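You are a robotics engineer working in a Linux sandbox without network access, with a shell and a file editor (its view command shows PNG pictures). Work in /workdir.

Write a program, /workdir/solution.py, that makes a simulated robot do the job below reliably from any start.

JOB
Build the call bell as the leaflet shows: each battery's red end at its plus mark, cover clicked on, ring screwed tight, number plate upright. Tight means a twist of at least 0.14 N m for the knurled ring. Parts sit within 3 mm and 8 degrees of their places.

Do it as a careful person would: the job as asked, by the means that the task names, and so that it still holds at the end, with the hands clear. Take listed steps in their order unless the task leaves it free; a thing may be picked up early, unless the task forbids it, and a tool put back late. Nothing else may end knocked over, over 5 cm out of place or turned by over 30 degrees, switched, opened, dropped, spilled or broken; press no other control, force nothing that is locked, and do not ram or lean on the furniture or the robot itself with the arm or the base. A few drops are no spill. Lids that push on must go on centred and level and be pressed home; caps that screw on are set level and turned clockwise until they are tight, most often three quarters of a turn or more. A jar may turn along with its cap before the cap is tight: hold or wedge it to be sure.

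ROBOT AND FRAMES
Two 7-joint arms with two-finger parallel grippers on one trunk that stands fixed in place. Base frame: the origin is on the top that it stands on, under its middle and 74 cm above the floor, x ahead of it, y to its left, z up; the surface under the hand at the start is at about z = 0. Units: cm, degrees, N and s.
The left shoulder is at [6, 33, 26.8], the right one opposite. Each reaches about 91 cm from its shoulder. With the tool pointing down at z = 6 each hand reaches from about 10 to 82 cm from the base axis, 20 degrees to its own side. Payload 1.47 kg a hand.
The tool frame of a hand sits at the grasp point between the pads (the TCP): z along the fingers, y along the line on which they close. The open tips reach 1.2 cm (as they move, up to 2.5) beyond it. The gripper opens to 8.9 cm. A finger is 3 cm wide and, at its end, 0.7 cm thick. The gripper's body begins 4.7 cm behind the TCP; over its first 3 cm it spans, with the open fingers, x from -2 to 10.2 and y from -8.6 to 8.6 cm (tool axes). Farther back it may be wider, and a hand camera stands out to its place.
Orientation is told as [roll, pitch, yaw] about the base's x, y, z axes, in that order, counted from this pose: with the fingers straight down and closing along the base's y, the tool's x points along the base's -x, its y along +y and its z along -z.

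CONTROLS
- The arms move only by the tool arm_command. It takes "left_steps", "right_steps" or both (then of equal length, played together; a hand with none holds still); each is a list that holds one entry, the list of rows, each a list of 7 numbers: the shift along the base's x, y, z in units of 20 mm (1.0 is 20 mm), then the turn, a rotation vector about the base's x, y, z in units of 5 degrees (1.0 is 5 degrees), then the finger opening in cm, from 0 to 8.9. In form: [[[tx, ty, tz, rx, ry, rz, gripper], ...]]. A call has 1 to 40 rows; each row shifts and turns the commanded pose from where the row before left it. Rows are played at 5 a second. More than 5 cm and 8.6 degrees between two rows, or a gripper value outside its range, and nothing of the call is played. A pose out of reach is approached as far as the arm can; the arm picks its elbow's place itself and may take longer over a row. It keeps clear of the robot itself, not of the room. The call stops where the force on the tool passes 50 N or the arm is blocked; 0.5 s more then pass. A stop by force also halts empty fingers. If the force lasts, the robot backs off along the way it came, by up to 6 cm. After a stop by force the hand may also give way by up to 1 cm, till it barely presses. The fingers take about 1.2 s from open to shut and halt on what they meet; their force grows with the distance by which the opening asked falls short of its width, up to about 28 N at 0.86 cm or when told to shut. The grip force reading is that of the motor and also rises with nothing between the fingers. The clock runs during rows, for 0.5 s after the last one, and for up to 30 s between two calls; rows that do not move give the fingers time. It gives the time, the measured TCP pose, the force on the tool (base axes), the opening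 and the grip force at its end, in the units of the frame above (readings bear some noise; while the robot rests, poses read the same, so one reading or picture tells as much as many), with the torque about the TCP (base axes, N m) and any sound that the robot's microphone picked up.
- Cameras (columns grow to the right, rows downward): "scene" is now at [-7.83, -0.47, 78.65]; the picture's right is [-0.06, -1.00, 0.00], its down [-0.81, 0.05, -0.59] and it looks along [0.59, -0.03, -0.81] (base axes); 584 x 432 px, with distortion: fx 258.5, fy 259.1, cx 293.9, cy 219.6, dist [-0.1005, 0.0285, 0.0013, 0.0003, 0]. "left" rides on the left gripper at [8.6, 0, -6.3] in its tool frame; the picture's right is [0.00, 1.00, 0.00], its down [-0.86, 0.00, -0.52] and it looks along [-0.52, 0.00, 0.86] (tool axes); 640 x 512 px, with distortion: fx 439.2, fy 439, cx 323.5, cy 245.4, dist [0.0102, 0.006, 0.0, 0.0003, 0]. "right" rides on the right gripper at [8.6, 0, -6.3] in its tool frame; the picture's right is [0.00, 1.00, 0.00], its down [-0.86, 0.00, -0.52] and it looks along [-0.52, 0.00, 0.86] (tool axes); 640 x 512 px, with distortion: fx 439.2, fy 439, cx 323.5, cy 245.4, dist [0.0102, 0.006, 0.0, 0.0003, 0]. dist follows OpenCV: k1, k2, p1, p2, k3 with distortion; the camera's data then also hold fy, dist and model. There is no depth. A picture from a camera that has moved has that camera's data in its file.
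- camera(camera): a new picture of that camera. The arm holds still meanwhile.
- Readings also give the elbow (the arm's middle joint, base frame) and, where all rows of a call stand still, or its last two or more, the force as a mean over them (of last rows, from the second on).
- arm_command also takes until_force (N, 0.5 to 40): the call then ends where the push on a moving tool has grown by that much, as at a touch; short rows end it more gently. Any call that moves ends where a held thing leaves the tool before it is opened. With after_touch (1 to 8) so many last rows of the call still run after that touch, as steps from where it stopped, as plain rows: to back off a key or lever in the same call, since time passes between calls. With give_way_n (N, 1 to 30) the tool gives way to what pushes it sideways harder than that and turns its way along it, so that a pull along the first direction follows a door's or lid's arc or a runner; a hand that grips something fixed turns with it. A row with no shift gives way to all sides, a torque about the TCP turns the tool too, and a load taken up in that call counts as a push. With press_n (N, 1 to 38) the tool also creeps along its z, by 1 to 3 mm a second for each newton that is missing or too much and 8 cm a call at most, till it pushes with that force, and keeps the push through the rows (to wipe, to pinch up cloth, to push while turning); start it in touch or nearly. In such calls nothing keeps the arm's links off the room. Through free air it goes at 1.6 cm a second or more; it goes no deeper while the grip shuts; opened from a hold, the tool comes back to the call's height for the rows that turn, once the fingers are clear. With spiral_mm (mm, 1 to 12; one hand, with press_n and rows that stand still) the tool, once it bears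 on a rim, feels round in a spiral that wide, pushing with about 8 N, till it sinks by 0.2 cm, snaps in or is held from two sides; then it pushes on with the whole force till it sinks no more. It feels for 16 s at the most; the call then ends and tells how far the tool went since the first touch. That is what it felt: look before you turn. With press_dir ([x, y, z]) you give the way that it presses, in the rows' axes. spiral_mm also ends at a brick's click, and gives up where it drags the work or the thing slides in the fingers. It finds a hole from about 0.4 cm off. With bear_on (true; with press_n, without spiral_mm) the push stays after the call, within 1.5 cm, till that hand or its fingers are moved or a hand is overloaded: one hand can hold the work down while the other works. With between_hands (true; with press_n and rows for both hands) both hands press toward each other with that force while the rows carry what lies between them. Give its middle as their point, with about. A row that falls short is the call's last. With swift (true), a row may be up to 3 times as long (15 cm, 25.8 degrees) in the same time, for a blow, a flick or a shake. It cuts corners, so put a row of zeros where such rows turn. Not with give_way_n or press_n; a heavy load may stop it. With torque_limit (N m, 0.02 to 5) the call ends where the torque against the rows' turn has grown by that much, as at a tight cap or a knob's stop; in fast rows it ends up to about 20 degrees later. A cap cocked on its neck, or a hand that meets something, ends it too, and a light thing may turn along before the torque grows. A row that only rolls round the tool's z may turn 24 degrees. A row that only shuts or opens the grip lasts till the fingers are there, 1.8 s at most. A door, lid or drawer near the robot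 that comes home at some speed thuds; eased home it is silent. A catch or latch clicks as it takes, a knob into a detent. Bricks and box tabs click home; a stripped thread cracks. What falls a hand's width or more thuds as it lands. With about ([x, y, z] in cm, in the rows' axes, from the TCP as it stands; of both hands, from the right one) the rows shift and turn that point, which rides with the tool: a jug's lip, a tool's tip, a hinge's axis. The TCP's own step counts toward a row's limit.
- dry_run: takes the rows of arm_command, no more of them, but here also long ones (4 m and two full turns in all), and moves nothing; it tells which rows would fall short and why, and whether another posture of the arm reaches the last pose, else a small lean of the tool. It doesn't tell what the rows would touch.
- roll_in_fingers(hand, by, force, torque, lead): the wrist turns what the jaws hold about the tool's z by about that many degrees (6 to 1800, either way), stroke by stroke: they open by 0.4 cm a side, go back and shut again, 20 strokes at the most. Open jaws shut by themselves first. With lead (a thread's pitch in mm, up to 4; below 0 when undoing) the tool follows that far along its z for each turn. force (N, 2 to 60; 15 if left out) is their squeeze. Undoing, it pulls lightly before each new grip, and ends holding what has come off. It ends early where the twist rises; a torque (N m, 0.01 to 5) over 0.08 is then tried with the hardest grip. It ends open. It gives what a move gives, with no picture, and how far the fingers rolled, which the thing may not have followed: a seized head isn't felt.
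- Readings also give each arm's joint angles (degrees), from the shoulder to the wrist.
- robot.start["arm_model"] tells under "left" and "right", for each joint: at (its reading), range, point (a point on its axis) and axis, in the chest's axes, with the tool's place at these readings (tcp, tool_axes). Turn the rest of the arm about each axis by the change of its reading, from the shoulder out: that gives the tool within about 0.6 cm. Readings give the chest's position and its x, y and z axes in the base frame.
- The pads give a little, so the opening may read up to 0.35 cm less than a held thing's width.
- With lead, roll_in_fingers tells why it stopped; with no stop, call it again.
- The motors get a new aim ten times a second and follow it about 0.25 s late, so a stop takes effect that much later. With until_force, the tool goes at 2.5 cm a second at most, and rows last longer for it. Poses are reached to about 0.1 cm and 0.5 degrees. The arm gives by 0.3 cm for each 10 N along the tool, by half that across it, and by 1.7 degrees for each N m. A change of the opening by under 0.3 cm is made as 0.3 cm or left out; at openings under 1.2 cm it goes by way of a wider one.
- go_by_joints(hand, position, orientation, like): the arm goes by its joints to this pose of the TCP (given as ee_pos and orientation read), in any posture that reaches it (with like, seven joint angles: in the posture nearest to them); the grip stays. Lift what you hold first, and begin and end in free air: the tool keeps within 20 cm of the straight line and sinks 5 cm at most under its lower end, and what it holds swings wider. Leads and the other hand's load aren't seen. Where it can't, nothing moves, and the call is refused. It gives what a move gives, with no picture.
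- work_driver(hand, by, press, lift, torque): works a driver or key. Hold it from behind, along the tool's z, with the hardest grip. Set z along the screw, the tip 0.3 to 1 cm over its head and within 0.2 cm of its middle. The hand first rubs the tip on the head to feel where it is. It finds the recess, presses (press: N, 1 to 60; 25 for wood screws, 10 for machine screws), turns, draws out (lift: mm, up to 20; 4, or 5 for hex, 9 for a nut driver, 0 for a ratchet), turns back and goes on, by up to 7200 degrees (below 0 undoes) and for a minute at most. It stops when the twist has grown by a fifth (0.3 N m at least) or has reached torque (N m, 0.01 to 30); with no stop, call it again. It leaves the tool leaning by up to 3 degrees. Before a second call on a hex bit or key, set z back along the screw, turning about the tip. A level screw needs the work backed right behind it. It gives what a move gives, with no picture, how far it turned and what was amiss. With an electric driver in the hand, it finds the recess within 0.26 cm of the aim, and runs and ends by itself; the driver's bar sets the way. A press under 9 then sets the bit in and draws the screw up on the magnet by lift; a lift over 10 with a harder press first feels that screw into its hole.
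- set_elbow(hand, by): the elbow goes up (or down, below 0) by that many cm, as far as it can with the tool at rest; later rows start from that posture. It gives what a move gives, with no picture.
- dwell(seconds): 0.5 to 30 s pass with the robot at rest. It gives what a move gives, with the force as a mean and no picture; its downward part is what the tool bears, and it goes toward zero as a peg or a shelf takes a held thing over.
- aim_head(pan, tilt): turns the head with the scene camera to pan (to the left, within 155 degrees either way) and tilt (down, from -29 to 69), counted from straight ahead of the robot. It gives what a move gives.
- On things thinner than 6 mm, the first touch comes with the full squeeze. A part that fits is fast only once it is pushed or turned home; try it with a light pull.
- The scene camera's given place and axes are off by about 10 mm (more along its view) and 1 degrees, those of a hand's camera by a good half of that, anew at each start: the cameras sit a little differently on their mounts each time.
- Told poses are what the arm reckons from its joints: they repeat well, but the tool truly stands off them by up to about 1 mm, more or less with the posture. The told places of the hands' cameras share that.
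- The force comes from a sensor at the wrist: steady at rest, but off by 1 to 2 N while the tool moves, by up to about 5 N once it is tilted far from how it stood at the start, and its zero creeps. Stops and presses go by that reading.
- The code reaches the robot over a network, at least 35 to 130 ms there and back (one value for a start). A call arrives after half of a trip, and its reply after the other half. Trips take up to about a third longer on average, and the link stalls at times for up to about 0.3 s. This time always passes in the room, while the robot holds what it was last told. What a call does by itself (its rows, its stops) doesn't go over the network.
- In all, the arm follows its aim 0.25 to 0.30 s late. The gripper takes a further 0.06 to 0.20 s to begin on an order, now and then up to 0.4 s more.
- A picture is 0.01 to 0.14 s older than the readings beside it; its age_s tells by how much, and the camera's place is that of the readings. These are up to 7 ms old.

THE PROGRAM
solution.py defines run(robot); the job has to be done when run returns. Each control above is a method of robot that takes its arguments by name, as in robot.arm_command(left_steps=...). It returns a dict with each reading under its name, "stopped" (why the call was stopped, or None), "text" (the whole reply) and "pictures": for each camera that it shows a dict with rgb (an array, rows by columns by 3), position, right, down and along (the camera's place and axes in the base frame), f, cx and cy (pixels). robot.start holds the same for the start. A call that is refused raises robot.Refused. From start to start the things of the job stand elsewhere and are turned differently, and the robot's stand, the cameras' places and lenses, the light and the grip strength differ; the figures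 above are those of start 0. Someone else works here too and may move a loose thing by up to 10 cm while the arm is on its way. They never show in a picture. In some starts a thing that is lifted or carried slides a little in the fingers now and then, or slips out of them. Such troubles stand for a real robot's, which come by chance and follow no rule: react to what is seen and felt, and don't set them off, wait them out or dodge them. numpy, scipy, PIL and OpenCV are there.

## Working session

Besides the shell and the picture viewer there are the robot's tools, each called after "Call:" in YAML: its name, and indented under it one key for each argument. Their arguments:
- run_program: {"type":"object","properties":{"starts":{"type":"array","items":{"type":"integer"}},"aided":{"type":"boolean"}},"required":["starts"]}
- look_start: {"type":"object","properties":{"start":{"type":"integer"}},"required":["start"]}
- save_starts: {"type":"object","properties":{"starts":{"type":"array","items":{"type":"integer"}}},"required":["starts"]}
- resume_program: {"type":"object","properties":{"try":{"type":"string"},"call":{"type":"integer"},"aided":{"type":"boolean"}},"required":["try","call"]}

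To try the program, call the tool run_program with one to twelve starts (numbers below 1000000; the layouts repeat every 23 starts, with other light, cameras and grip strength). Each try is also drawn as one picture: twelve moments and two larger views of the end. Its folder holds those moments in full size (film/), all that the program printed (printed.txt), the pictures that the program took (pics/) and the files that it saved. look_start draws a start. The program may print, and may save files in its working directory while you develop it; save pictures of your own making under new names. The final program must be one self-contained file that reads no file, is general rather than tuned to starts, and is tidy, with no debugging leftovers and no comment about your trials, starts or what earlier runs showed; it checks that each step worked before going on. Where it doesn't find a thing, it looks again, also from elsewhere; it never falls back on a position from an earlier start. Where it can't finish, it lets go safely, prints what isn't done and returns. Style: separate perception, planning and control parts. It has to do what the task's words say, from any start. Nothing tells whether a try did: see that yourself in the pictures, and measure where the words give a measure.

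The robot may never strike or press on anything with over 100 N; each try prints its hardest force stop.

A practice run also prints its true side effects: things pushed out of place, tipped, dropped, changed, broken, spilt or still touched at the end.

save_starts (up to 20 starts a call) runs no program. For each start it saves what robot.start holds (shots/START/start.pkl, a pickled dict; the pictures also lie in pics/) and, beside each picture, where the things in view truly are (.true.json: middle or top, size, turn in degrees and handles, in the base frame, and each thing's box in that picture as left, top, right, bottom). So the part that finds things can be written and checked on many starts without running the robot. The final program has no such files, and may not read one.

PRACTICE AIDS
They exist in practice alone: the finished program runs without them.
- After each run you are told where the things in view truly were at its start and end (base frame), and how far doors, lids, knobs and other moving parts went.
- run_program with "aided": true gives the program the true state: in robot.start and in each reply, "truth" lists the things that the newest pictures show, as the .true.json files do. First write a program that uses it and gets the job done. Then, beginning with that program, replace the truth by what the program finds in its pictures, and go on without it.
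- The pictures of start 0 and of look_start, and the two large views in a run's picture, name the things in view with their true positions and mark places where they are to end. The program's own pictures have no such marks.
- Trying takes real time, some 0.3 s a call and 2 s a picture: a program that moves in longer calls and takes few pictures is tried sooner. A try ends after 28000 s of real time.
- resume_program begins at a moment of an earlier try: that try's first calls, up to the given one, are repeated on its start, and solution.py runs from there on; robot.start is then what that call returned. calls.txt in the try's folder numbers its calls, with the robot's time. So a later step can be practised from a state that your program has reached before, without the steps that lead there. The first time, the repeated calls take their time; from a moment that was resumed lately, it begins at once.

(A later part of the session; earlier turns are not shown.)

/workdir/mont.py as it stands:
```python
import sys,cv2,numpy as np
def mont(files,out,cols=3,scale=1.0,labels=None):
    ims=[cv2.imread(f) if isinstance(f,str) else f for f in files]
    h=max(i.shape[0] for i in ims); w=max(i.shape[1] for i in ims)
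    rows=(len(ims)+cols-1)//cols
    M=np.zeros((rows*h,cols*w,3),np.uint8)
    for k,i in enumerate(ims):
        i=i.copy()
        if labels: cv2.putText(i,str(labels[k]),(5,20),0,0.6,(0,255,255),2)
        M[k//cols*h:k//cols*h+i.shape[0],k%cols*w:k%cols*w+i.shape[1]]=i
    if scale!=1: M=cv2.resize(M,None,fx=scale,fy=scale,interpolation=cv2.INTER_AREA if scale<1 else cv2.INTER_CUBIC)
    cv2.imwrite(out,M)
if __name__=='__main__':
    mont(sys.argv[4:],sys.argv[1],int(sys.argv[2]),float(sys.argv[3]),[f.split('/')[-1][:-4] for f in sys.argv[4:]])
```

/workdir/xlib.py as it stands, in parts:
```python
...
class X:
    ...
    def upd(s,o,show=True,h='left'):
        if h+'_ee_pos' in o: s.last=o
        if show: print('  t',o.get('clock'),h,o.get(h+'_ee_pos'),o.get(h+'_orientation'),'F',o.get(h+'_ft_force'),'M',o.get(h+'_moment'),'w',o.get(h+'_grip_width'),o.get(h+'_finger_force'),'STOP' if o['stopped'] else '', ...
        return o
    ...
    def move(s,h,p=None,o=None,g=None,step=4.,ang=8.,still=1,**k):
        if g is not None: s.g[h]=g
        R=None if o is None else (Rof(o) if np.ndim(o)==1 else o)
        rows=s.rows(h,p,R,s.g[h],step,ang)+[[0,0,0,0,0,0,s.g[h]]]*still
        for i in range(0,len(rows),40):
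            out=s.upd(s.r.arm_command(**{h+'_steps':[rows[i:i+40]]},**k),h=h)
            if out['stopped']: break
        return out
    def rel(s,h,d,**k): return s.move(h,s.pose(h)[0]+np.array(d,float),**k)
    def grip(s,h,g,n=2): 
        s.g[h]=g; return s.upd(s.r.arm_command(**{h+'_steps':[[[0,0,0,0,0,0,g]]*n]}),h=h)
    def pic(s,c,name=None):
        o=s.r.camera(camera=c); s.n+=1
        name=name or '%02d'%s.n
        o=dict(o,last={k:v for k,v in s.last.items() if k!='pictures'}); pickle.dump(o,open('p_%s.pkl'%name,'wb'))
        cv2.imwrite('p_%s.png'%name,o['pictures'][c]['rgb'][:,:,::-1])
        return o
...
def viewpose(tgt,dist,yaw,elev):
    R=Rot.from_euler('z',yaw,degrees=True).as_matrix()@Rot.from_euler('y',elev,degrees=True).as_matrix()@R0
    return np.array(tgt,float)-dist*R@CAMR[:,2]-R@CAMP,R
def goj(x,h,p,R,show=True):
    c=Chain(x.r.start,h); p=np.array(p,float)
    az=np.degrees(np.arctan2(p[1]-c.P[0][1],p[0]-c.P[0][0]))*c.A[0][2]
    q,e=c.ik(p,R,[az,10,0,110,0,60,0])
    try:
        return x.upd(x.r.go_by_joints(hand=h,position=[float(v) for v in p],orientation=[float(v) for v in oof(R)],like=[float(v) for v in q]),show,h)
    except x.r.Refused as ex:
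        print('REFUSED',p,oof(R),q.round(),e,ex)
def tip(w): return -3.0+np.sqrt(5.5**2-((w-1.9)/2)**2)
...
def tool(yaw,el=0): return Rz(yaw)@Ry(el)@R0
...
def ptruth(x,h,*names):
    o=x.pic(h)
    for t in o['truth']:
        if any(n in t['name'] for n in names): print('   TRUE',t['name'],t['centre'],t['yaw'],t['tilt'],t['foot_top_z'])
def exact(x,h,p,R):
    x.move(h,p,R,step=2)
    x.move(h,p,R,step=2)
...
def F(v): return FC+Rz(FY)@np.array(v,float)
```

View /workdir/v/a.png

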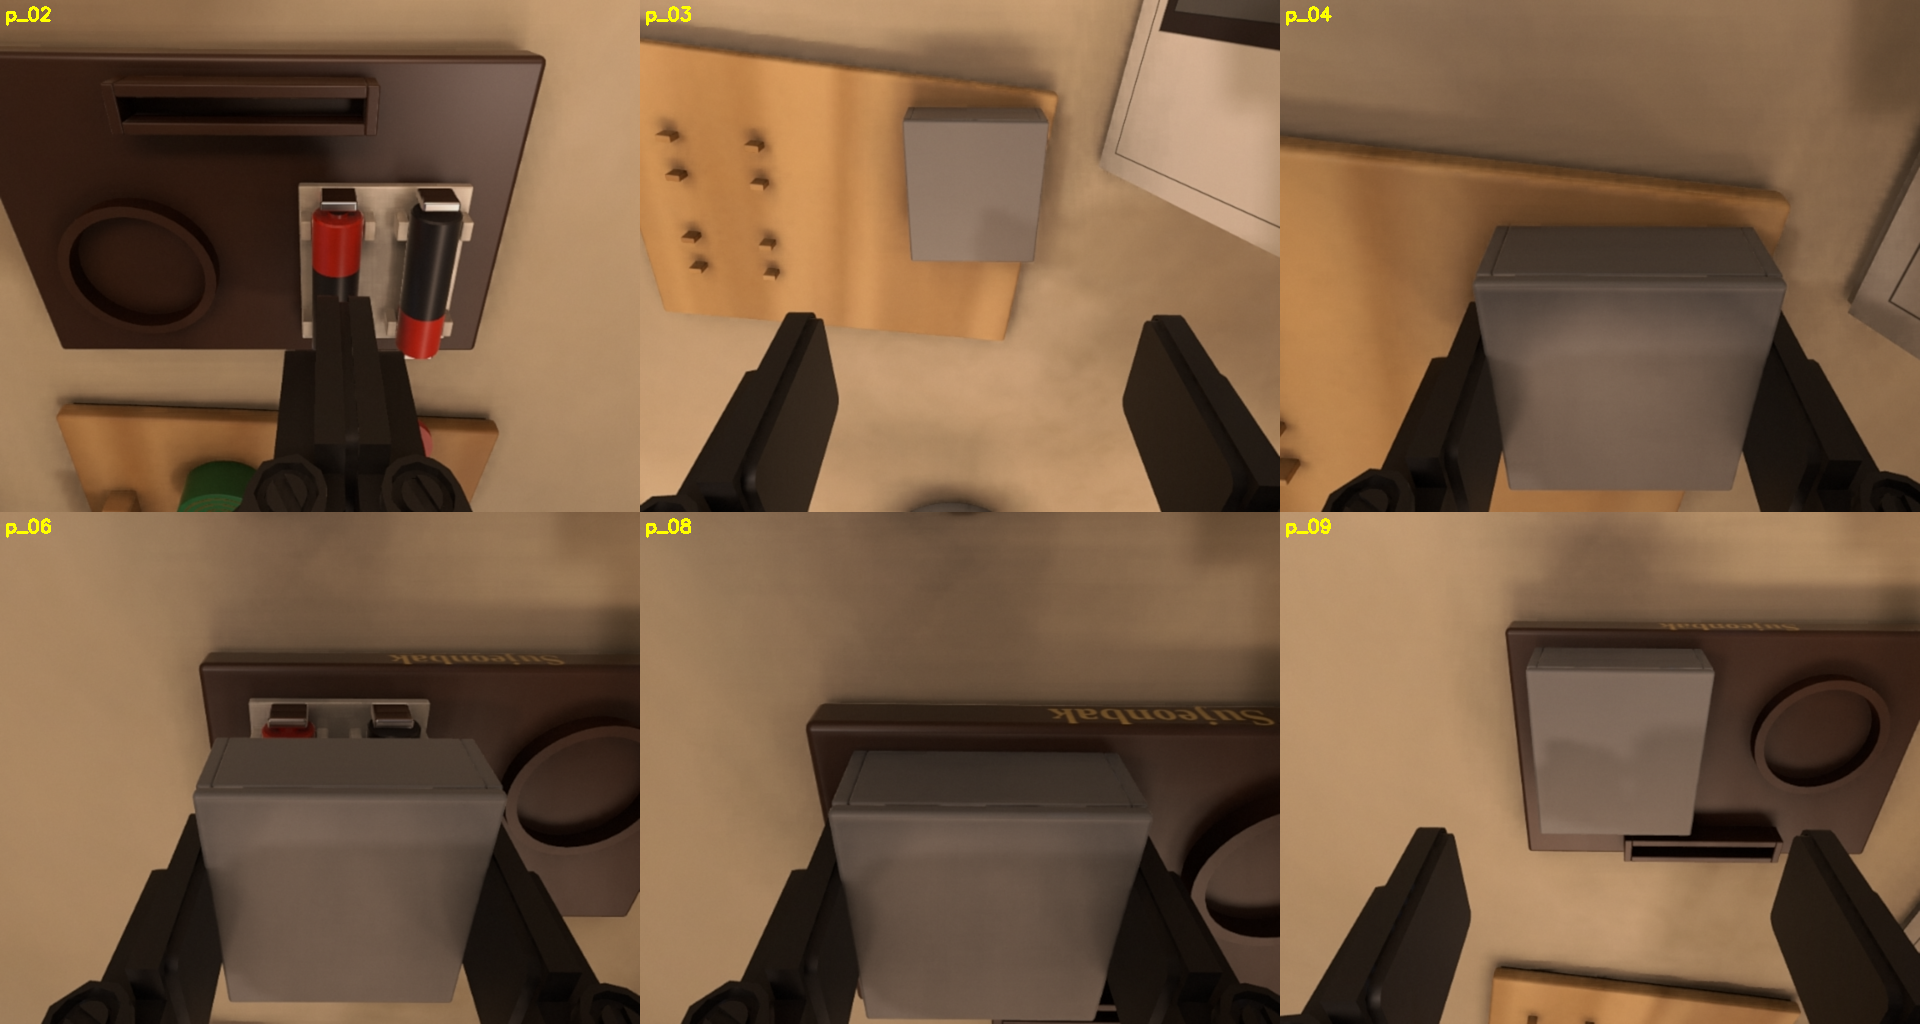

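```bash
cd /workdir; tail -1 runs/010_start0/calls.txt; cat >> xlib.py <<'E'
def push(x,h,n,d=.15,fmax=30,names=()):
    for i in range(n):
        o=x.rel(h,[0,0,-d],step=.08,until_force=30,still=2)
        if o['left_ft_force'][2]>fmax: break
    ptruth(x,h,*names)
E
cat > e1.py <<'E'
def run(robot):
    x=X(robot); h='left'
    R=tool(-90); S=[-3.72,-1.21,0]
    for name,c,zg,zs in [('module',[69.4,4.3,0],1.75,.4),('button',[65.6,11.3,0],1.45,2.0)]:
        x.grip(h,5.2); c=np.array(c)
        goj(x,h,c+[0,0,14],R); x.pic(h)
        exact(x,h,c+[0,0,6.5],R); x.move(h,c+[0,0,zg+tip(3.9)],R,step=.5,until_force=5)
        x.grip(h,0); x.pic(h); x.rel(h,[0,0,8]); ptruth(x,h,name)
        x.move(h,F(S)+[0,0,12],R)
        exact(x,h,F(S)+[0,0,zg+tip(3.9)+zs+1.5],R); ptruth(x,h,name)
        x.rel(h,[0,0,-2.5],step=.1,until_force=3); ptruth(x,h,name)
        push(x,h,5,fmax=8,names=[name,'foot'])
        x.grip(h,5); x.rel(h,[0,0,8]); ptruth(x,h,name,'foot')
    x.grip(h,7)
    R=tool(182,28); tc=np.array([82.75,3.6,1.95]); p=tc-R@[0,0,tip(5.6)]
    goj(x,h,p-R[:,2]*10,R); x.pic(h); x.move(h,p-R[:,2]*3,R); x.move(h,p,R,step=.5,until_force=5)
    x.grip(h,0); x.pic(h); x.rel(h,[-3,0,6]); ptruth(x,h,'ring')
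    R=tool(182,46); p=np.array([60,20,1.15])-R@[0,0,tip(5.6)]
    goj(x,h,p+[0,0,6],R); ptruth(x,h,'ring'); x.move(h,p+[0,0,1],R); x.rel(h,[0,0,-1.5],step=.1,until_force=2); ptruth(x,h,'ring')
    x.grip(h,7); x.rel(h,[0,0,8]); ptruth(x,h,'ring')
E
cat kin0.py xlib.py e1.py > solution.py
```

```text
89 142.0 s camera
```

Call:
resume_program:
  try: "runs/010_start0"
  call: 88
  aided: true

```text
start 0: the program ran to its end; ended at 220 s after 63 calls; force stops 0; side effects: none; picture: runs/011_start0/film.png
truly, at the start (base frame, cm): call bell foot middle [55.2, 5.6, 1.4], turned 95.0 degrees; bell battery middle [38.1, 6.1, 1.7], turned -65.0 degrees; bell battery middle [29.3, 11.2, 1.7], turned 174.0 degrees; radio module middle [69.4, 4.3, 2.1], turned -167.0 degrees; bell button middle [65.6, 11.3, 1.8], turned 20.0 degrees; table number plate middle [73.5, -0.6, 4.0], turned -178.0 degrees; battery cover middle [33.6, -0.7, 2.1], turned -89.0 degrees; knurled ring middle [82.7, 3.6, 1.9], turned 12.0 degrees; call bell leaflet middle [54.4, -17.6, 13.3], turned 176.0 degrees; battery board middle [31.3, 5.9, 0.9], turned 174.0 degrees; bell parts board middle [73.3, 6.9, 1.0], turned -178.0 degrees
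truly, at the end (base frame, cm): call bell foot middle [55.2, 5.6, 1.4], turned 95.0 degrees; bell button middle [56.7, 2.0, 3.8], turned 20.0 degrees; table number plate middle [73.5, -0.6, 4.0], turned -178.0 degrees; battery cover middle [56.1, 9.4, 2.5], turned -85.0 degrees; knurled ring middle [60.0, 19.9, 1.1], turned 12.0 degrees; bell parts board middle [73.3, 6.9, 1.0], turned -178.0 degrees; battery board middle [31.3, 5.9, 0.9], turned 175.0 degrees; call bell leaflet middle [54.4, -17.6, 13.3], turned 176.0 degrees
as far along as the tool go"]
   TRUE bell button [56.8, 1.9, 3.8] 20.0 0 [3.0, 4.5]
  t 192.4 left [56.76, 1.95, 5.86] [-0.3, 0.0, -90.3] F [-0.8, 0.3, 2.8] M [0.02, -0.02, -0.01] w 3.21 27.8  []
  t 193.8 left [56.78, 1.94, 5.86] [-0.3, 0.0, -90.3] F [-2.5, 1.4, 6.3] M [0.06, 0.04, -0.01] w 3.21 28.2  []
  t 195.3 left [56.8, 1.94, 5.85] [-0.4, 0.0, -90.3] F [-4.5, 2.6, 9.9] M [0.09, 0.07, -0.02] w 3.21 27.7  []
   TRUE call bell foot [55.2, 5.6, 1.4] 95.0 0 [0.0, 2.7]
   TRUE bell button [56.8, 1.9, 3.7] 20.0 0 [3.0, 4.5]
  t 197.3 left [56.77, 1.95, 5.87] [-0.3, 0.0, -90.3] F [-0.3, -0.1, 0.6] M [0.0, -0.05, -0.01] w 5.04 0.2  []
  t 198.6 left [56.77, 2.01, 13.4] [-0.3, 0.0, -90.3] F [-0.4, 0.0, 0.1] M [-0.02, -0.06, -0.01] w 5.04 0.0  []
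   TRUE call bell foot [55.2, 5.6, 1.4] 95.0 0 [0.0, 2.7]
   TRUE bell button [56.7, 2.0, 3.8] 20.0 0 [3.0, 4.5]
  t 200.2 left [56.77, 2.01, 13.37] [-0.3, 0.0, -90.3] F [-0.4, -0.1, 0.0] M [0.0, -0.07, -0.01] w 7.05 0.0  []
  t 202.6 left [77.04, 3.38, 12.71] [-0.1, 28.2, -178.2] F [-0.1, -0.3, 0.4] M [0.01, 0.0, 0.04] w 7.05 0.2  []
  t 204.0 left [80.23, 3.59, 6.48] [0.0, 27.8, -178.1] F [-0.2, 0.1, 0.1] M [-0.04, -0.01, 0.0] w 7.05 0.1  []
  t 206.2 left [81.75, 3.54, 3.97] [0.1, 27.9, -177.6] F [-0.6, -0.2, 0.3] M [0.0, -0.07, 0.01] w 7.05 0.0  []
  t 207.8 left [81.75, 3.53, 3.96] [0.1, 27.9, -177.6] F [-0.8, 0.0, 0.6] M [-0.02, -0.06, 0.0] w 5.52 27.4  []
  t 209.2 left [78.76, 3.52, 9.98] [0.1, 27.9, -177.6] F [0.0, -0.2, 0.3] M [-0.01, 0.04, 0.02] w 5.52 26.8  []
   TRUE knurled ring [79.7, 3.6, 7.9] 13.0 18 [5.9, 9.9]
  t 212.4 left [58.41, 19.98, 8.7] [-0.2, 45.8, -178.0] F [0.3, -0.2, 0.5] M [0.0, 0.12, 0.05] w 5.52 27.5  []
   TRUE knurled ring [60.0, 20.0, 7.0] 12.0 0 [5.9, 8.1]
  t 213.9 left [58.48, 19.92, 3.61] [-0.1, 46.4, -178.1] F [-0.2, -0.1, 0.6] M [-0.02, 0.08, 0.03] w 5.52 27.7  []
  t 216.8 left [58.45, 19.85, 2.77] [-0.1, 46.4, -178.0] F [-0.4, 0.0, 1.3] M [-0.06, 0.05, 0.01] w 5.52 26.9 STOP ["stopped in row 12 (left hand): the force on the tool changed by as much as was asked; the commanded pose now lies on the row's line, as far along as the tool go"]
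   TRUE knurled ring [60.0, 19.9, 1.1] 12.0 0 [0.0, 2.2]
  t 218.4 left [58.45, 19.85, 2.76] [-0.1, 46.4, -178.0] F [-0.3, -0.1, 1.1] M [-0.02, 0.08, 0.03] w 7.05 0.0  []
  t 219.7 left [58.45, 19.86, 10.84] [-0.1, 46.4, -178.0] F [-0.3, -0.1, 0.8] M [-0.02, 0.05, 0.02] w 7.05 0.1  []
   TRUE knurled ring [60.0, 19.9, 1.1] 12.0 0 [0.0, 2.2]
```

```bash
cd /workdir; R=runs/011_start0; head -34 $R/printed.txt | cut -c1-130 | grep -v foot | tail -n +7; ls $R/p_*.png | wc -l; python3 mont.py v/a.png 4 .75 $R/p_02.png $R/p_04.png $R/p_07.png $R/p_09.png $R/p_11.png $R/p_13.png $R/p_14.png $R/p_15.png $R/p_16.png $R/p_18.png $R/p_19.png $R/p_20.png; tail -1 $R/calls.txt
```

```text
  t 153.6 left [69.39, 4.31, 12.22] [-0.3, -0.1, -90.0] F [-0.5, 0.0, 0.6] M [-0.02, -0.07, -0.01] w 3.87 27.6  []
   TRUE radio module [69.3, 4.3, 10.1] -167.0 0 [9.1, 11.2]
  t 155.4 left [56.67, 2.01, 11.95] [-0.1, -0.1, -90.0] F [-0.6, -0.3, 0.2] M [0.04, -0.08, -0.01] w 3.87 27.7  []
  t 156.8 left [56.73, 2.11, 6.01] [0.0, 0.1, -90.0] F [-0.4, 0.0, -0.2] M [-0.01, -0.05, -0.01] w 3.87 27.3  []
  t 158.0 left [56.65, 1.96, 6.07] [0.0, 0.1, -90.0] F [-0.3, 0.0, -0.2] M [-0.01, -0.04, -0.01] w 3.87 26.9  []
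   TRUE radio module [56.6, 2.0, 4.0] -167.0 0 [2.9, 5.0]
  t 162.5 left [56.7, 1.96, 4.55] [0.0, 0.1, -90.0] F [-0.3, -0.2, 0.7] M [0.04, -0.01, -0.01] w 3.87 26.9 STOP ["stopped in row 1
   TRUE radio module [56.7, 2.0, 2.5] -167.0 0 [1.4, 3.5]
  t 164.0 left [56.71, 1.95, 4.55] [0.0, 0.0, -90.0] F [-0.3, 0.1, 3.0] M [0.02, 0.05, 0.0] w 3.87 27.3  []
  t 165.5 left [56.72, 1.95, 4.55] [-0.2, 0.0, -89.9] F [-2.2, 1.3, 6.6] M [0.04, 0.17, -0.01] w 3.87 27.5  []
  t 166.9 left [56.73, 1.95, 4.54] [-0.3, 0.0, -89.9] F [-3.9, 2.3, 9.8] M [0.06, 0.25, -0.01] w 3.87 27.5  []
   TRUE radio module [56.7, 2.0, 2.5] -167.0 0 [1.4, 3.5]
  t 168.7 left [56.71, 1.97, 4.54] [-0.3, 0.0, -89.9] F [-0.2, 0.0, 0.4] M [-0.01, -0.02, -0.01] w 4.95 0.0  []
  t 170.1 left [56.72, 1.95, 12.14] [0.2, 0.0, -89.9] F [-0.3, -0.3, 0.6] M [0.04, -0.03, -0.01] w 4.95 0.0  []
   TRUE radio module [56.7, 2.0, 2.5] -167.0 0 [1.4, 3.5]
  t 171.3 left [56.72, 1.96, 12.1] [0.2, 0.0, -89.9] F [-0.3, -0.3, 0.7] M [0.04, -0.05, -0.01] w 5.28 0.1  []
  t 173.2 left [65.53, 11.18, 14.01] [0.2, 0.0, -89.9] F [-0.3, -0.2, 0.3] M [0.02, -0.04, -0.01] w 5.28 0.0  []
  t 175.8 left [65.64, 11.41, 6.47] [-0.1, 0.0, -89.9] F [-0.4, -0.1, 0.2] M [0.01, -0.06, -0.01] w 5.28 0.2  []
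  t 176.8 left [65.67, 11.28, 6.49] [-0.1, 0.0, -89.9] F [-0.3, -0.2, 0.2] M [0.02, -0.05, -0.01] w 5.28 0.0  []
  t 178.8 left [65.58, 11.32, 3.84] [-0.2, 0.0, -90.4] F [-0.2, -0.3, 0.5] M [0.04, -0.02, 0.0] w 5.28 0.0  []
  t 180.5 left [65.59, 11.32, 3.87] [-0.2, 0.0, -90.4] F [-0.1, -0.3, 0.8] M [0.04, -0.01, 0.0] w 3.21 27.5  []
  t 182.1 left [65.56, 11.28, 11.97] [-0.2, 0.0, -90.4] F [-0.3, -0.1, 0.3] M [0.01, -0.04, -0.01] w 3.21 28.1  []
   TRUE bell button [65.5, 11.3, 9.8] 20.0 0 [9.1, 10.6]
  t 183.8 left [56.65, 2.05, 11.94] [0.2, 0.0, -89.8] F [-0.3, -0.2, 0.2] M [0.01, -0.05, -0.01] w 3.21 28.1  []
  t 185.3 left [56.71, 2.09, 7.3] [0.2, 0.0, -89.8] F [-0.5, -0.2, 0.4] M [0.02, -0.07, 0.0] w 3.21 27.6  []
  t 186.3 left [56.73, 1.98, 7.42] [-0.3, 0.0, -90.3] F [-0.4, -0.1, 0.3] M [-0.01, -0.06, -0.01] w 3.21 27.6  []
20
151 219.8 s camera
```

View /workdir/v/a.png

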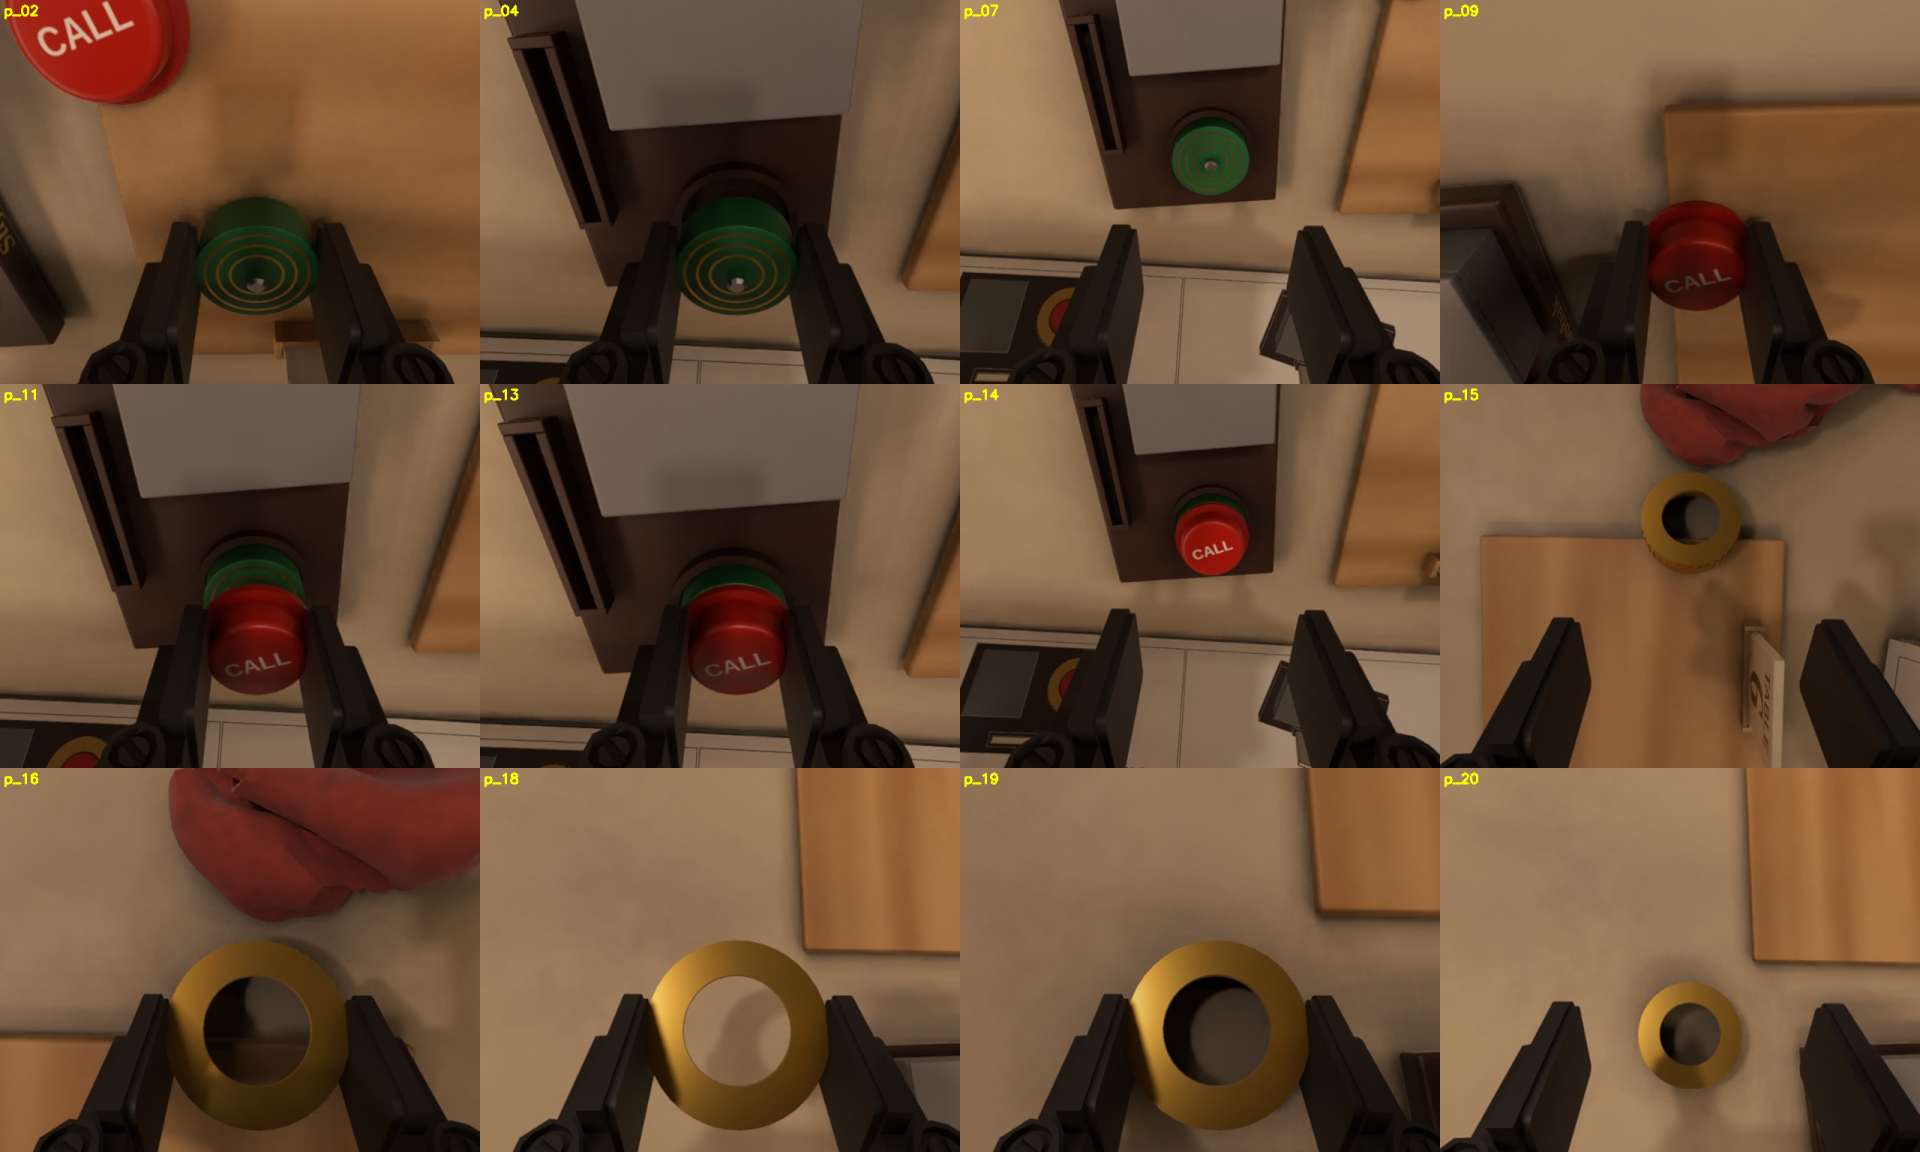

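```bash
cd /workdir; cat > e1.py <<'E'
def run(robot):
    x=X(robot); h='left'
    R=tool(-45); S=[-3.72,-1.21,0]; c=np.array([60,19.9,0])
    x.g[h]=7.05
    goj(x,h,c+[0,0,12],R); x.pic(h)
    exact(x,h,c+[0,0,5.5],R); x.move(h,c+[0,0,.7+tip(5.6)],R,step=.5,until_force=5)
    x.grip(h,0); x.pic(h); x.rel(h,[0,0,8]); ptruth(x,h,'ring')
    x.move(h,F(S)+[0,0,12],R)
    exact(x,h,F(S)+[0,0,.7+tip(5.6)+4.8],R); ptruth(x,h,'ring')
    x.rel(h,[0,0,-3.5],step=.1,until_force=3); ptruth(x,h,'ring','button')
    push(x,h,5,fmax=5,names=['ring','foot'])
    for i in range(11):
        o=x.upd(robot.arm_command(left_steps=[[[0,0,0,0,0,-1,0]]*6],press_n=6,torque_limit=.25))
        ptruth(x,h,'ring','foot')
        if o['stopped']: break
    print(o['text'])
E
cat kin0.py xlib.py e1.py > solution.py
```

```text
(no output)
```

Call:
resume_program:
  try: "runs/011_start0"
  call: 150
  aided: true

```text
start 0: the program ran to its end; ended at 268 s after 40 calls; force stops 0; side effects: bell ring is still touched; picture: runs/012_start0/film.png
truly, at the start (base frame, cm): call bell foot middle [55.2, 5.6, 1.4], turned 95.0 degrees; bell battery middle [38.1, 6.1, 1.7], turned -65.0 degrees; bell battery middle [29.3, 11.2, 1.7], turned 174.0 degrees; radio module middle [69.4, 4.3, 2.1], turned -167.0 degrees; bell button middle [65.6, 11.3, 1.8], turned 20.0 degrees; table number plate middle [73.5, -0.6, 4.0], turned -178.0 degrees; battery cover middle [33.6, -0.7, 2.1], turned -89.0 degrees; knurled ring middle [82.7, 3.6, 1.9], turned 12.0 degrees; call bell leaflet middle [54.4, -17.6, 13.3], turned 176.0 degrees; battery board middle [31.3, 5.9, 0.9], turned 174.0 degrees; bell parts board middle [73.3, 6.9, 1.0], turned -178.0 degrees
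truly, at the end (base frame, cm): call bell foot middle [55.2, 5.6, 1.4], turned 95.0 degrees; bell button middle [56.8, 1.9, 3.8], turned 19.0 degrees; battery cover middle [56.1, 9.4, 2.5], turned -85.0 degrees; knurled ring middle [56.7, 2.0, 2.8], turned 42.0 degrees; bell parts board middle [73.3, 6.9, 1.0], turned -178.0 degrees; call bell leaflet middle [54.4, -17.6, 13.3], turned 176.0 degrees; battery board middle [31.3, 5.9, 0.9], turned 175.0 degrees; red uniform t-shirt middle [100.0, -3.3, 4.0], its own corners (two of the hem, then the upper outer ends) [[99.7, 8.6, 0.6], [101.2, -4.2, 0.2], [88.4, 6.1, 0.9], [106.2, 5.4, 0.1]], the middle of its top edge [97.7, -14.9, 0.5], 13% lying open
, 2.0, 6.2] M [0.01, 0.0, 0.01] w 5.61 27.1  []
   TRUE call bell foot [55.2, 5.6, 1.4] 95.0 0 [0.0, 2.7]
   TRUE knurled ring [56.7, 2.0, 2.9] -108.0 0 [1.8, 4.0]
  t 255.9 left [56.7, 1.99, 4.64] [-0.1, 0.2, 165.2] F [-1.6, 1.2, 4.4] M [0.04, -0.01, 0.01] w 5.61 27.4  []
   TRUE call bell foot [55.2, 5.6, 1.4] 95.0 0 [0.0, 2.7]
   TRUE knurled ring [56.7, 2.0, 2.9] -138.0 0 [1.8, 4.0]
  t 257.9 left [56.7, 2.0, 4.63] [-0.1, 0.2, 135.0] F [-2.4, 1.3, 4.6] M [0.03, -0.02, 0.01] w 5.61 27.5  []
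   TRUE call bell foot [55.2, 5.6, 1.4] 95.0 0 [0.0, 2.7]
   TRUE knurled ring [56.7, 2.0, 2.9] -168.0 0 [1.8, 4.0]
  t 259.9 left [56.69, 2.0, 4.63] [-0.1, 0.2, 105.0] F [-2.2, 1.3, 4.3] M [0.02, 0.01, 0.01] w 5.61 26.8  []
   TRUE call bell foot [55.2, 5.6, 1.4] 95.0 0 [0.0, 2.7]
   TRUE knurled ring [56.7, 2.0, 2.9] 162.0 0 [1.8, 3.9]
  t 261.9 left [56.7, 2.0, 4.61] [-0.1, 0.2, 75.2] F [-2.6, 2.0, 6.2] M [0.07, 0.04, 0.01] w 5.61 27.1  []
   TRUE call bell foot [55.2, 5.6, 1.4] 95.0 0 [0.0, 2.7]
   TRUE knurled ring [56.7, 2.0, 2.8] 132.0 0 [1.8, 3.9]
  t 263.9 left [56.71, 2.0, 4.6] [0.0, 0.2, 44.9] F [-1.9, 1.2, 5.0] M [0.04, 0.0, 0.02] w 5.61 27.5  []
   TRUE call bell foot [55.2, 5.6, 1.4] 95.0 0 [0.0, 2.7]
   TRUE knurled ring [56.7, 2.0, 2.8] 102.0 0 [1.8, 3.9]
  t 265.8 left [56.71, 1.99, 4.58] [0.0, 0.2, 15.2] F [-1.8, 1.2, 4.1] M [0.04, -0.02, 0.01] w 5.61 27.2  []
   TRUE call bell foot [55.2, 5.6, 1.4] 95.0 0 [0.0, 2.7]
   TRUE knurled ring [56.7, 2.0, 2.8] 72.0 0 [1.7, 3.9]
  t 267.8 left [56.74, 1.99, 4.53] [0.0, 0.1, -14.8] F [-2.4, 2.1, 6.3] M [0.03, 0.0, 0.01] w 5.61 27.7  []
   TRUE call bell foot [55.2, 5.6, 1.4] 95.0 0 [0.0, 2.7]
   TRUE knurled ring [56.7, 2.0, 2.8] 42.0 0 [1.7, 3.9]
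clock: 267.8
left_ee_pos: [56.74, 1.99, 4.53]
left_orientation: [0.0, 0.1, -14.8]
left_ft_force: [-2.4, 2.1, 6.3]
left_moment: [0.03, 0.0, 0.01]
left_grip_width: 5.61
left_finger_force: 27.7
left_joint angles: [-10.8, 53.6, 55.4, 93.6, -49.5, 60.5, -134.9]
left_elbow: [31.71, 33.51, 41.8]
right_ee_pos: [27.99, -35.94, 37.99]
right_orientation: [-0.2, 0.0, 90.0]
right_ft_force: [0.4, 0.2, 0.3]
right_moment: [-0.04, 0.07, 0.01]
right_grip_width: 8.88
right_finger_force: 0.0
right_joint angles: [-9.5, -48.2, 1.0, 130.3, 0.7, 97.7, 81.2]
right_elbow: [-12.08, -29.88, 50.22]
left joints allow a turn about the tool's z of: [40.0, -360.0]
chest position: [0.01, 0.0, 26.8]
chest axes: [[1.0, 0.0, 0.0001], [0.0, 1.0, 0.0], [-0.0001, 0.0, 1.0]]
head pan, tilt: [-3.3, 54.1]
```

```bash
cd /workdir; R=runs/012_start0; head -30 $R/printed.txt | cut -c1-130 | grep -v foot | tail -n +8; tail -1 $R/calls.txt; cat > e1.py <<'E'
def run(robot):
    x=X(robot); h='left'
    x.grip(h,6.3); x.rel(h,[0,0,5]); ptruth(x,h,'ring')
    S=[-3.72,-1.21,0]; R=tool(-45)
    goj(x,h,F(S)+[0,0,12],R)
    exact(x,h,F(S)+[0,0,7],R); x.move(h,F(S)+[0,0,4.55],R,step=.5,until_force=5); x.grip(h,0)
    for i in range(11):
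        o=x.upd(robot.arm_command(left_steps=[[[0,0,0,0,0,-1,0]]*6],press_n=6,torque_limit=.25))
        ptruth(x,h,'ring')
        if o['stopped']: break
    print(o['stopped']); ptruth(x,h,'foot','button')
    for i in range(3):
        o=x.upd(robot.arm_command(left_steps=[[[0,0,0,0,0,-.2,0]]*2+[[0]*7]*3])); ptruth(x,h,'ring','foot')
    x.grip(h,6.3); x.rel(h,[0,0,8]); ptruth(x,h,'ring')
    # plate
    x.grip(h,2.5)
    R=tool(182,15); tc=np.array([73.5,-.6,4.6]); p=tc-R@[0,0,tip(.5)]
    goj(x,h,p+[0,0,12],R); x.pic(h); x.move(h,p+[0,0,4],R); x.pic(h); x.move(h,p,R,step=.5,until_force=5)
    x.grip(h,0); x.pic(h); x.rel(h,[0,0,1.5],step=.3);x.rel(h,[0,0,6]); ptruth(x,h,'plate')
    R=tool(FY+180,15); p=F([0,3.93,5.0])-R@[0,0,tip(.5)]
    goj(x,h,p+[0,0,8],R); exact(x,h,p+[0,0,2],R); ptruth(x,h,'plate')
    x.rel(h,[0,0,-2.5],step=.1,until_force=3); ptruth(x,h,'plate')
    push(x,h,8,fmax=12,names=['plate','foot'])
    x.grip(h,2); x.rel(h,[0,0,8]); x.grip(h,8.9); ptruth(x,h,'plate','foot')
    p,R=viewpose(F([0,2,3]),22,10,-20); goj(x,h,[45,20,25],tool(-90)); goj(x,h,p,R); x.pic(h)
E
cat kin0.py xlib.py e1.py > solution.py
```

```text
  t 233.0 left [56.75, 2.02, 11.88] [0.0, 0.0, -45.1] F [-0.6, 0.2, -0.1] M [-0.04, -0.08, -0.02] w 5.61 27.0  []
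  t 234.5 left [56.63, 2.07, 7.72] [0.0, 0.0, -45.0] F [-0.5, -0.2, 0.1] M [0.01, -0.07, -0.01] w 5.61 27.4  []
  t 235.5 left [56.72, 1.96, 7.73] [0.0, 0.0, -45.1] F [-0.5, 0.0, 0.0] M [0.0, -0.07, -0.01] w 5.61 27.5  []
   TRUE knurled ring [56.7, 2.0, 6.0] 12.0 0 [4.9, 7.1]
  t 242.9 left [56.69, 1.98, 4.74] [-0.1, 0.0, -45.0] F [-0.5, 0.1, 0.8] M [-0.03, -0.02, -0.01] w 5.61 27.4 STOP ["stopped in row
   TRUE bell button [56.8, 1.9, 3.8] 20.0 0 [3.0, 4.5]
   TRUE knurled ring [56.7, 2.0, 3.0] 12.0 0 [1.9, 4.1]
  t 244.5 left [56.69, 1.98, 4.74] [-0.1, 0.0, -45.0] F [-1.1, 0.6, 3.1] M [-0.03, 0.01, -0.01] w 5.61 27.4  []
  t 246.0 left [56.7, 1.98, 4.73] [-0.1, 0.0, -45.0] F [-3.1, 1.7, 6.6] M [0.02, 0.04, -0.01] w 5.61 27.4  []
   TRUE knurled ring [56.7, 2.0, 3.0] 12.0 0 [1.9, 4.1]
  t 248.0 left [56.7, 1.97, 4.72] [-0.1, 0.2, -75.0] F [-3.2, 1.2, 6.2] M [0.03, -0.01, 0.02] w 5.61 26.9  []
   TRUE knurled ring [56.7, 2.0, 3.0] -18.0 0 [1.9, 4.0]
  t 249.9 left [56.69, 1.97, 4.7] [0.0, 0.2, -105.1] F [-2.6, 1.4, 6.4] M [0.04, 0.03, 0.02] w 5.61 27.1  []
   TRUE knurled ring [56.7, 2.0, 2.9] -48.0 0 [1.9, 4.0]
  t 251.9 left [56.7, 1.98, 4.67] [0.0, 0.2, -134.9] F [-1.9, 0.9, 4.6] M [0.01, -0.01, 0.01] w 5.61 27.0  []
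   TRUE knurled ring [56.7, 2.0, 2.9] -78.0 0 [1.9, 4.0]
  t 253.9 left [56.7, 1.99, 4.66] [0.0, 0.2, -165.0] F [-3.2, 2.0, 6.2] M [0.01, 0.0, 0.01] w 5.61 27.1  []
   TRUE knurled ring [56.7, 2.0, 2.9] -108.0 0 [1.8, 4.0]
190 267.9 s camera
```

Call:
resume_program:
  try: "runs/012_start0"
  call: 189
  aided: true

```text
start 0: the program ran to its end; ended at 363 s after 73 calls; force stops 0; side effects: none; picture: runs/013_start0/film.png
truly, at the start (base frame, cm): call bell foot middle [55.2, 5.6, 1.4], turned 95.0 degrees; bell battery middle [38.1, 6.1, 1.7], turned -65.0 degrees; bell battery middle [29.3, 11.2, 1.7], turned 174.0 degrees; radio module middle [69.4, 4.3, 2.1], turned -167.0 degrees; bell button middle [65.6, 11.3, 1.8], turned 20.0 degrees; table number plate middle [73.5, -0.6, 4.0], turned -178.0 degrees; battery cover middle [33.6, -0.7, 2.1], turned -89.0 degrees; knurled ring middle [82.7, 3.6, 1.9], turned 12.0 degrees; call bell leaflet middle [54.4, -17.6, 13.3], turned 176.0 degrees; battery board middle [31.3, 5.9, 0.9], turned 174.0 degrees; bell parts board middle [73.3, 6.9, 1.0], turned -178.0 degrees
truly, at the end (base frame, cm): call bell foot middle [55.2, 5.6, 1.4], turned 95.0 degrees; bell button middle [56.7, 2.0, 3.8], turned 68.0 degrees; table number plate middle [51.3, 5.3, 4.4], turned -85.0 degrees; battery cover middle [56.1, 9.4, 2.5], turned -85.0 degrees; knurled ring middle [56.7, 2.0, 2.6], turned 84.0 degrees; battery board middle [31.3, 5.9, 0.9], turned 175.0 degrees; call bell leaflet middle [54.4, -17.6, 13.3], turned 176.0 degrees; bell parts board middle [73.3, 6.9, 1.0], turned -178.0 degrees
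mber plate [73.5, -0.7, 11.5] -178.0 0 [8.5, 14.5]
  t 332.2 left [51.32, 4.69, 15.37] [0.1, 14.9, -85.2] F [0.1, -0.5, 0.4] M [0.03, 0.01, -0.03] w 0.48 26.3  []
  t 333.6 left [51.31, 4.68, 9.34] [-0.1, 15.1, -84.9] F [-0.1, -0.3, 0.1] M [0.02, -0.01, -0.02] w 0.48 26.2  []
  t 334.7 left [51.31, 4.67, 9.36] [-0.1, 15.1, -85.4] F [-0.1, -0.5, 0.2] M [0.04, 0.0, -0.02] w 0.48 26.0  []
   TRUE table number plate [51.2, 5.4, 6.4] -85.0 0 [3.4, 9.5]
  t 338.4 left [51.34, 4.64, 8.3] [-0.1, 15.1, -85.4] F [-0.2, -0.2, 1.0] M [0.02, -0.02, -0.02] w 0.48 26.2 STOP ["stopped in row 14 (left hand): the force on the tool changed by as much as was asked; the commanded pose now lies on the row's line, as far along as the tool go"]
   TRUE table number plate [51.3, 5.3, 5.4] -85.0 0 [2.4, 8.4]
  t 340.0 left [51.34, 4.62, 8.29] [-0.1, 15.2, -85.4] F [-0.7, 0.0, 2.8] M [0.1, -0.02, -0.02] w 0.48 26.1  []
  t 341.4 left [51.39, 4.59, 8.31] [-0.1, 15.5, -85.3] F [-1.8, 0.7, 6.2] M [0.27, 0.04, 0.02] w 0.48 26.3  []
  t 342.9 left [51.38, 4.58, 8.3] [0.0, 15.6, -85.3] F [-1.4, 1.0, 7.8] M [0.33, 0.0, 0.0] w 0.48 26.6  []
  t 344.3 left [51.34, 4.63, 7.64] [0.0, 15.0, -85.3] F [0.5, 0.2, -0.1] M [-0.02, -0.08, -0.02] w 0.48 26.8  []
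  t 345.9 left [51.33, 4.61, 7.54] [-0.1, 15.1, -85.4] F [0.1, -0.1, -0.3] M [0.0, -0.03, -0.02] w 0.48 26.7  []
  t 347.4 left [51.33, 4.59, 7.34] [-0.1, 15.0, -85.4] F [-0.4, -0.1, 0.7] M [-0.03, -0.05, -0.02] w 0.48 25.9  []
  t 348.9 left [51.34, 4.59, 7.33] [-0.1, 15.0, -85.4] F [-1.0, 0.4, 2.9] M [-0.04, -0.04, -0.04] w 0.48 26.4  []
  t 350.3 left [51.37, 4.56, 7.33] [0.0, 14.9, -85.3] F [-0.9, 1.1, 5.6] M [-0.07, -0.03, -0.03] w 0.48 26.3  []
   TRUE call bell foot [55.2, 5.6, 1.4] 95.0 0 [0.0, 2.7]
   TRUE table number plate [51.3, 5.2, 4.4] -85.0 0 [1.4, 7.4]
  t 352.3 left [51.36, 4.56, 7.33] [-0.1, 15.1, -85.4] F [-0.3, -0.1, 0.1] M [0.0, -0.04, -0.02] w 2.01 0.0  []
  t 353.5 left [51.34, 4.61, 15.08] [-0.1, 15.0, -85.4] F [-0.1, 0.1, 0.3] M [-0.03, -0.01, -0.02] w 2.01 0.1  []
  t 355.6 left [51.3, 4.63, 15.03] [-0.1, 15.1, -85.4] F [-0.2, 0.0, 0.1] M [-0.01, -0.01, -0.02] w 8.85 0.0  []
   TRUE call bell foot [55.2, 5.6, 1.4] 95.0 0 [0.0, 2.7]
   TRUE table number plate [51.3, 5.3, 4.4] -85.0 0 [1.4, 7.4]
  t 357.6 left [45.03, 20.06, 24.99] [-0.2, 0.1, -90.1] F [-0.5, -0.3, 0.1] M [0.04, -0.07, -0.01] w 8.85 0.2  []
  t 362.7 left [46.36, 4.25, 13.79] [0.0, -19.9, 10.2] F [-0.4, -0.1, 0.1] M [-0.01, -0.04, 0.01] w 8.85 0.2  []
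```

```bash
cd /workdir; R=runs/013_start0; head -58 $R/printed.txt | cut -c1-230 | grep -v foot | tail -n +20; N=$(ls $R/p_*.png | wc -l); echo $N; python3 mont.py v/a.png 4 .75 runs/012_start0/p_02.png runs/012_start0/p_04.png $(ls $R/p_*.png | tail -10)
```

```text
   TRUE knurled ring [56.7, 2.0, 2.7] -120.0 0 [1.6, 3.8]
  t 297.4 left [56.7, 2.0, 4.41] [-0.1, 0.0, 105.6] F [-2.9, 0.8, 6.7] M [0.03, 0.0, 0.01] w 5.4 27.6  []
   TRUE knurled ring [56.7, 2.0, 2.7] -150.0 0 [1.6, 3.8]
  t 299.4 left [56.72, 2.02, 4.41] [-0.1, 0.0, 75.5] F [-2.5, 0.6, 7.0] M [0.01, 0.04, 0.02] w 5.4 27.8  []
   TRUE knurled ring [56.7, 2.0, 2.7] -180.0 0 [1.6, 3.7]
  t 301.4 left [56.73, 2.01, 4.4] [0.0, -0.1, 45.6] F [-2.5, 0.5, 6.6] M [0.01, -0.01, 0.02] w 5.4 27.7  []
   TRUE knurled ring [56.7, 2.0, 2.7] 150.0 0 [1.6, 3.7]
  t 303.4 left [56.74, 2.0, 4.38] [-0.1, -0.1, 15.5] F [-1.9, -1.4, 5.8] M [0.04, -0.01, 0.0] w 5.4 26.9  []
   TRUE knurled ring [56.7, 2.0, 2.6] 120.0 0 [1.6, 3.7]
  t 305.3 left [56.74, 1.98, 4.36] [0.0, -0.1, -14.7] F [-2.4, -0.9, 5.7] M [0.04, -0.04, 0.01] w 5.4 27.6  []
   TRUE knurled ring [56.7, 2.0, 2.6] 90.0 0 [1.5, 3.7]
None
   TRUE bell button [56.7, 2.0, 3.8] 68.0 0 [3.0, 4.5]
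  t 307.3 left [56.74, 1.98, 4.36] [0.0, -0.1, -16.6] F [-2.0, -0.8, 6.0] M [0.08, 0.04, 0.01] w 5.4 27.7  []
   TRUE knurled ring [56.7, 2.0, 2.6] 88.0 0 [1.5, 3.7]
  t 309.1 left [56.74, 1.98, 4.36] [0.0, -0.1, -18.5] F [-1.9, -0.7, 5.8] M [0.09, 0.05, 0.02] w 5.4 27.1  []
   TRUE knurled ring [56.7, 2.0, 2.6] 86.0 0 [1.5, 3.7]
  t 310.8 left [56.74, 1.98, 4.36] [0.0, -0.2, -20.7] F [-2.1, -0.6, 6.0] M [0.09, 0.02, 0.02] w 5.4 27.7  []
   TRUE knurled ring [56.7, 2.0, 2.6] 84.0 0 [1.5, 3.7]
  t 312.8 left [56.74, 1.98, 4.36] [0.0, -0.1, -20.7] F [-0.2, -0.2, 0.2] M [0.02, -0.04, -0.01] w 6.36 0.1  []
  t 314.1 left [56.71, 2.03, 12.14] [-0.2, -0.1, -20.7] F [-0.3, -0.1, 0.2] M [0.01, -0.04, -0.01] w 6.36 0.1  []
   TRUE knurled ring [56.7, 2.0, 2.6] 84.0 0 [1.5, 3.7]
  t 315.9 left [56.71, 2.03, 12.1] [-0.2, 0.0, -20.7] F [0.1, -0.1, 0.3] M [0.0, 0.02, -0.01] w 2.43 0.2  []
  t 320.2 left [72.87, -0.6, 19.01] [0.1, 15.1, -177.9] F [-0.1, -0.3, 0.5] M [0.02, 0.0, 0.02] w 2.43 0.0  []
  t 321.8 left [72.85, -0.6, 10.94] [-0.1, 14.9, -178.0] F [-0.2, -0.2, 0.3] M [0.0, -0.01, 0.01] w 2.43 0.2  []
  t 324.4 left [72.83, -0.59, 6.94] [0.0, 14.9, -178.0] F [-0.1, -0.3, 0.5] M [0.01, 0.0, 0.01] w 2.43 0.0  []
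  t 326.0 left [72.83, -0.59, 6.95] [0.0, 14.9, -178.0] F [-0.1, -0.3, 0.5] M [0.01, -0.01, 0.01] w 0.48 26.4  []
  t 328.0 left [72.86, -0.62, 8.41] [0.0, 14.9, -178.0] F [-0.2, -0.2, 0.2] M [0.0, -0.02, 0.0] w 0.48 26.4  []
  t 329.2 left [72.86, -0.7, 14.44] [0.0, 14.9, -178.0] F [0.2, -0.1, 0.2] M [-0.01, 0.04, 0.01] w 0.48 26.2  []
   TRUE table number plate [73.5, -0.7, 11.5] -178.0 0 [8.5, 14.5]
  t 332.2 left [51.32, 4.69, 15.37] [0.1, 14.9, -85.2] F [0.1, -0.5, 0.4] M [0.03, 0.01, -0.03] w 0.48 26.3  []
  t 333.6 left [51.31, 4.68, 9.34] [-0.1, 15.1, -84.9] F [-0.1, -0.3, 0.1] M [0.02, -0.01, -0.02] w 0.48 26.2  []
  t 334.7 left [51.31, 4.67, 9.36] [-0.1, 15.1, -85.4] F [-0.1, -0.5, 0.2] M [0.04, 0.0, -0.02] w 0.48 26.0  []
   TRUE table number plate [51.2, 5.4, 6.4] -85.0 0 [3.4, 9.5]
  t 338.4 left [51.34, 4.64, 8.3] [-0.1, 15.1, -85.4] F [-0.2, -0.2, 1.0] M [0.02, -0.02, -0.02] w 0.48 26.2 STOP ["stopped in row 14 (left hand): the force on the tool changed by as much as was asked; the commanded pose now lies 
26
```

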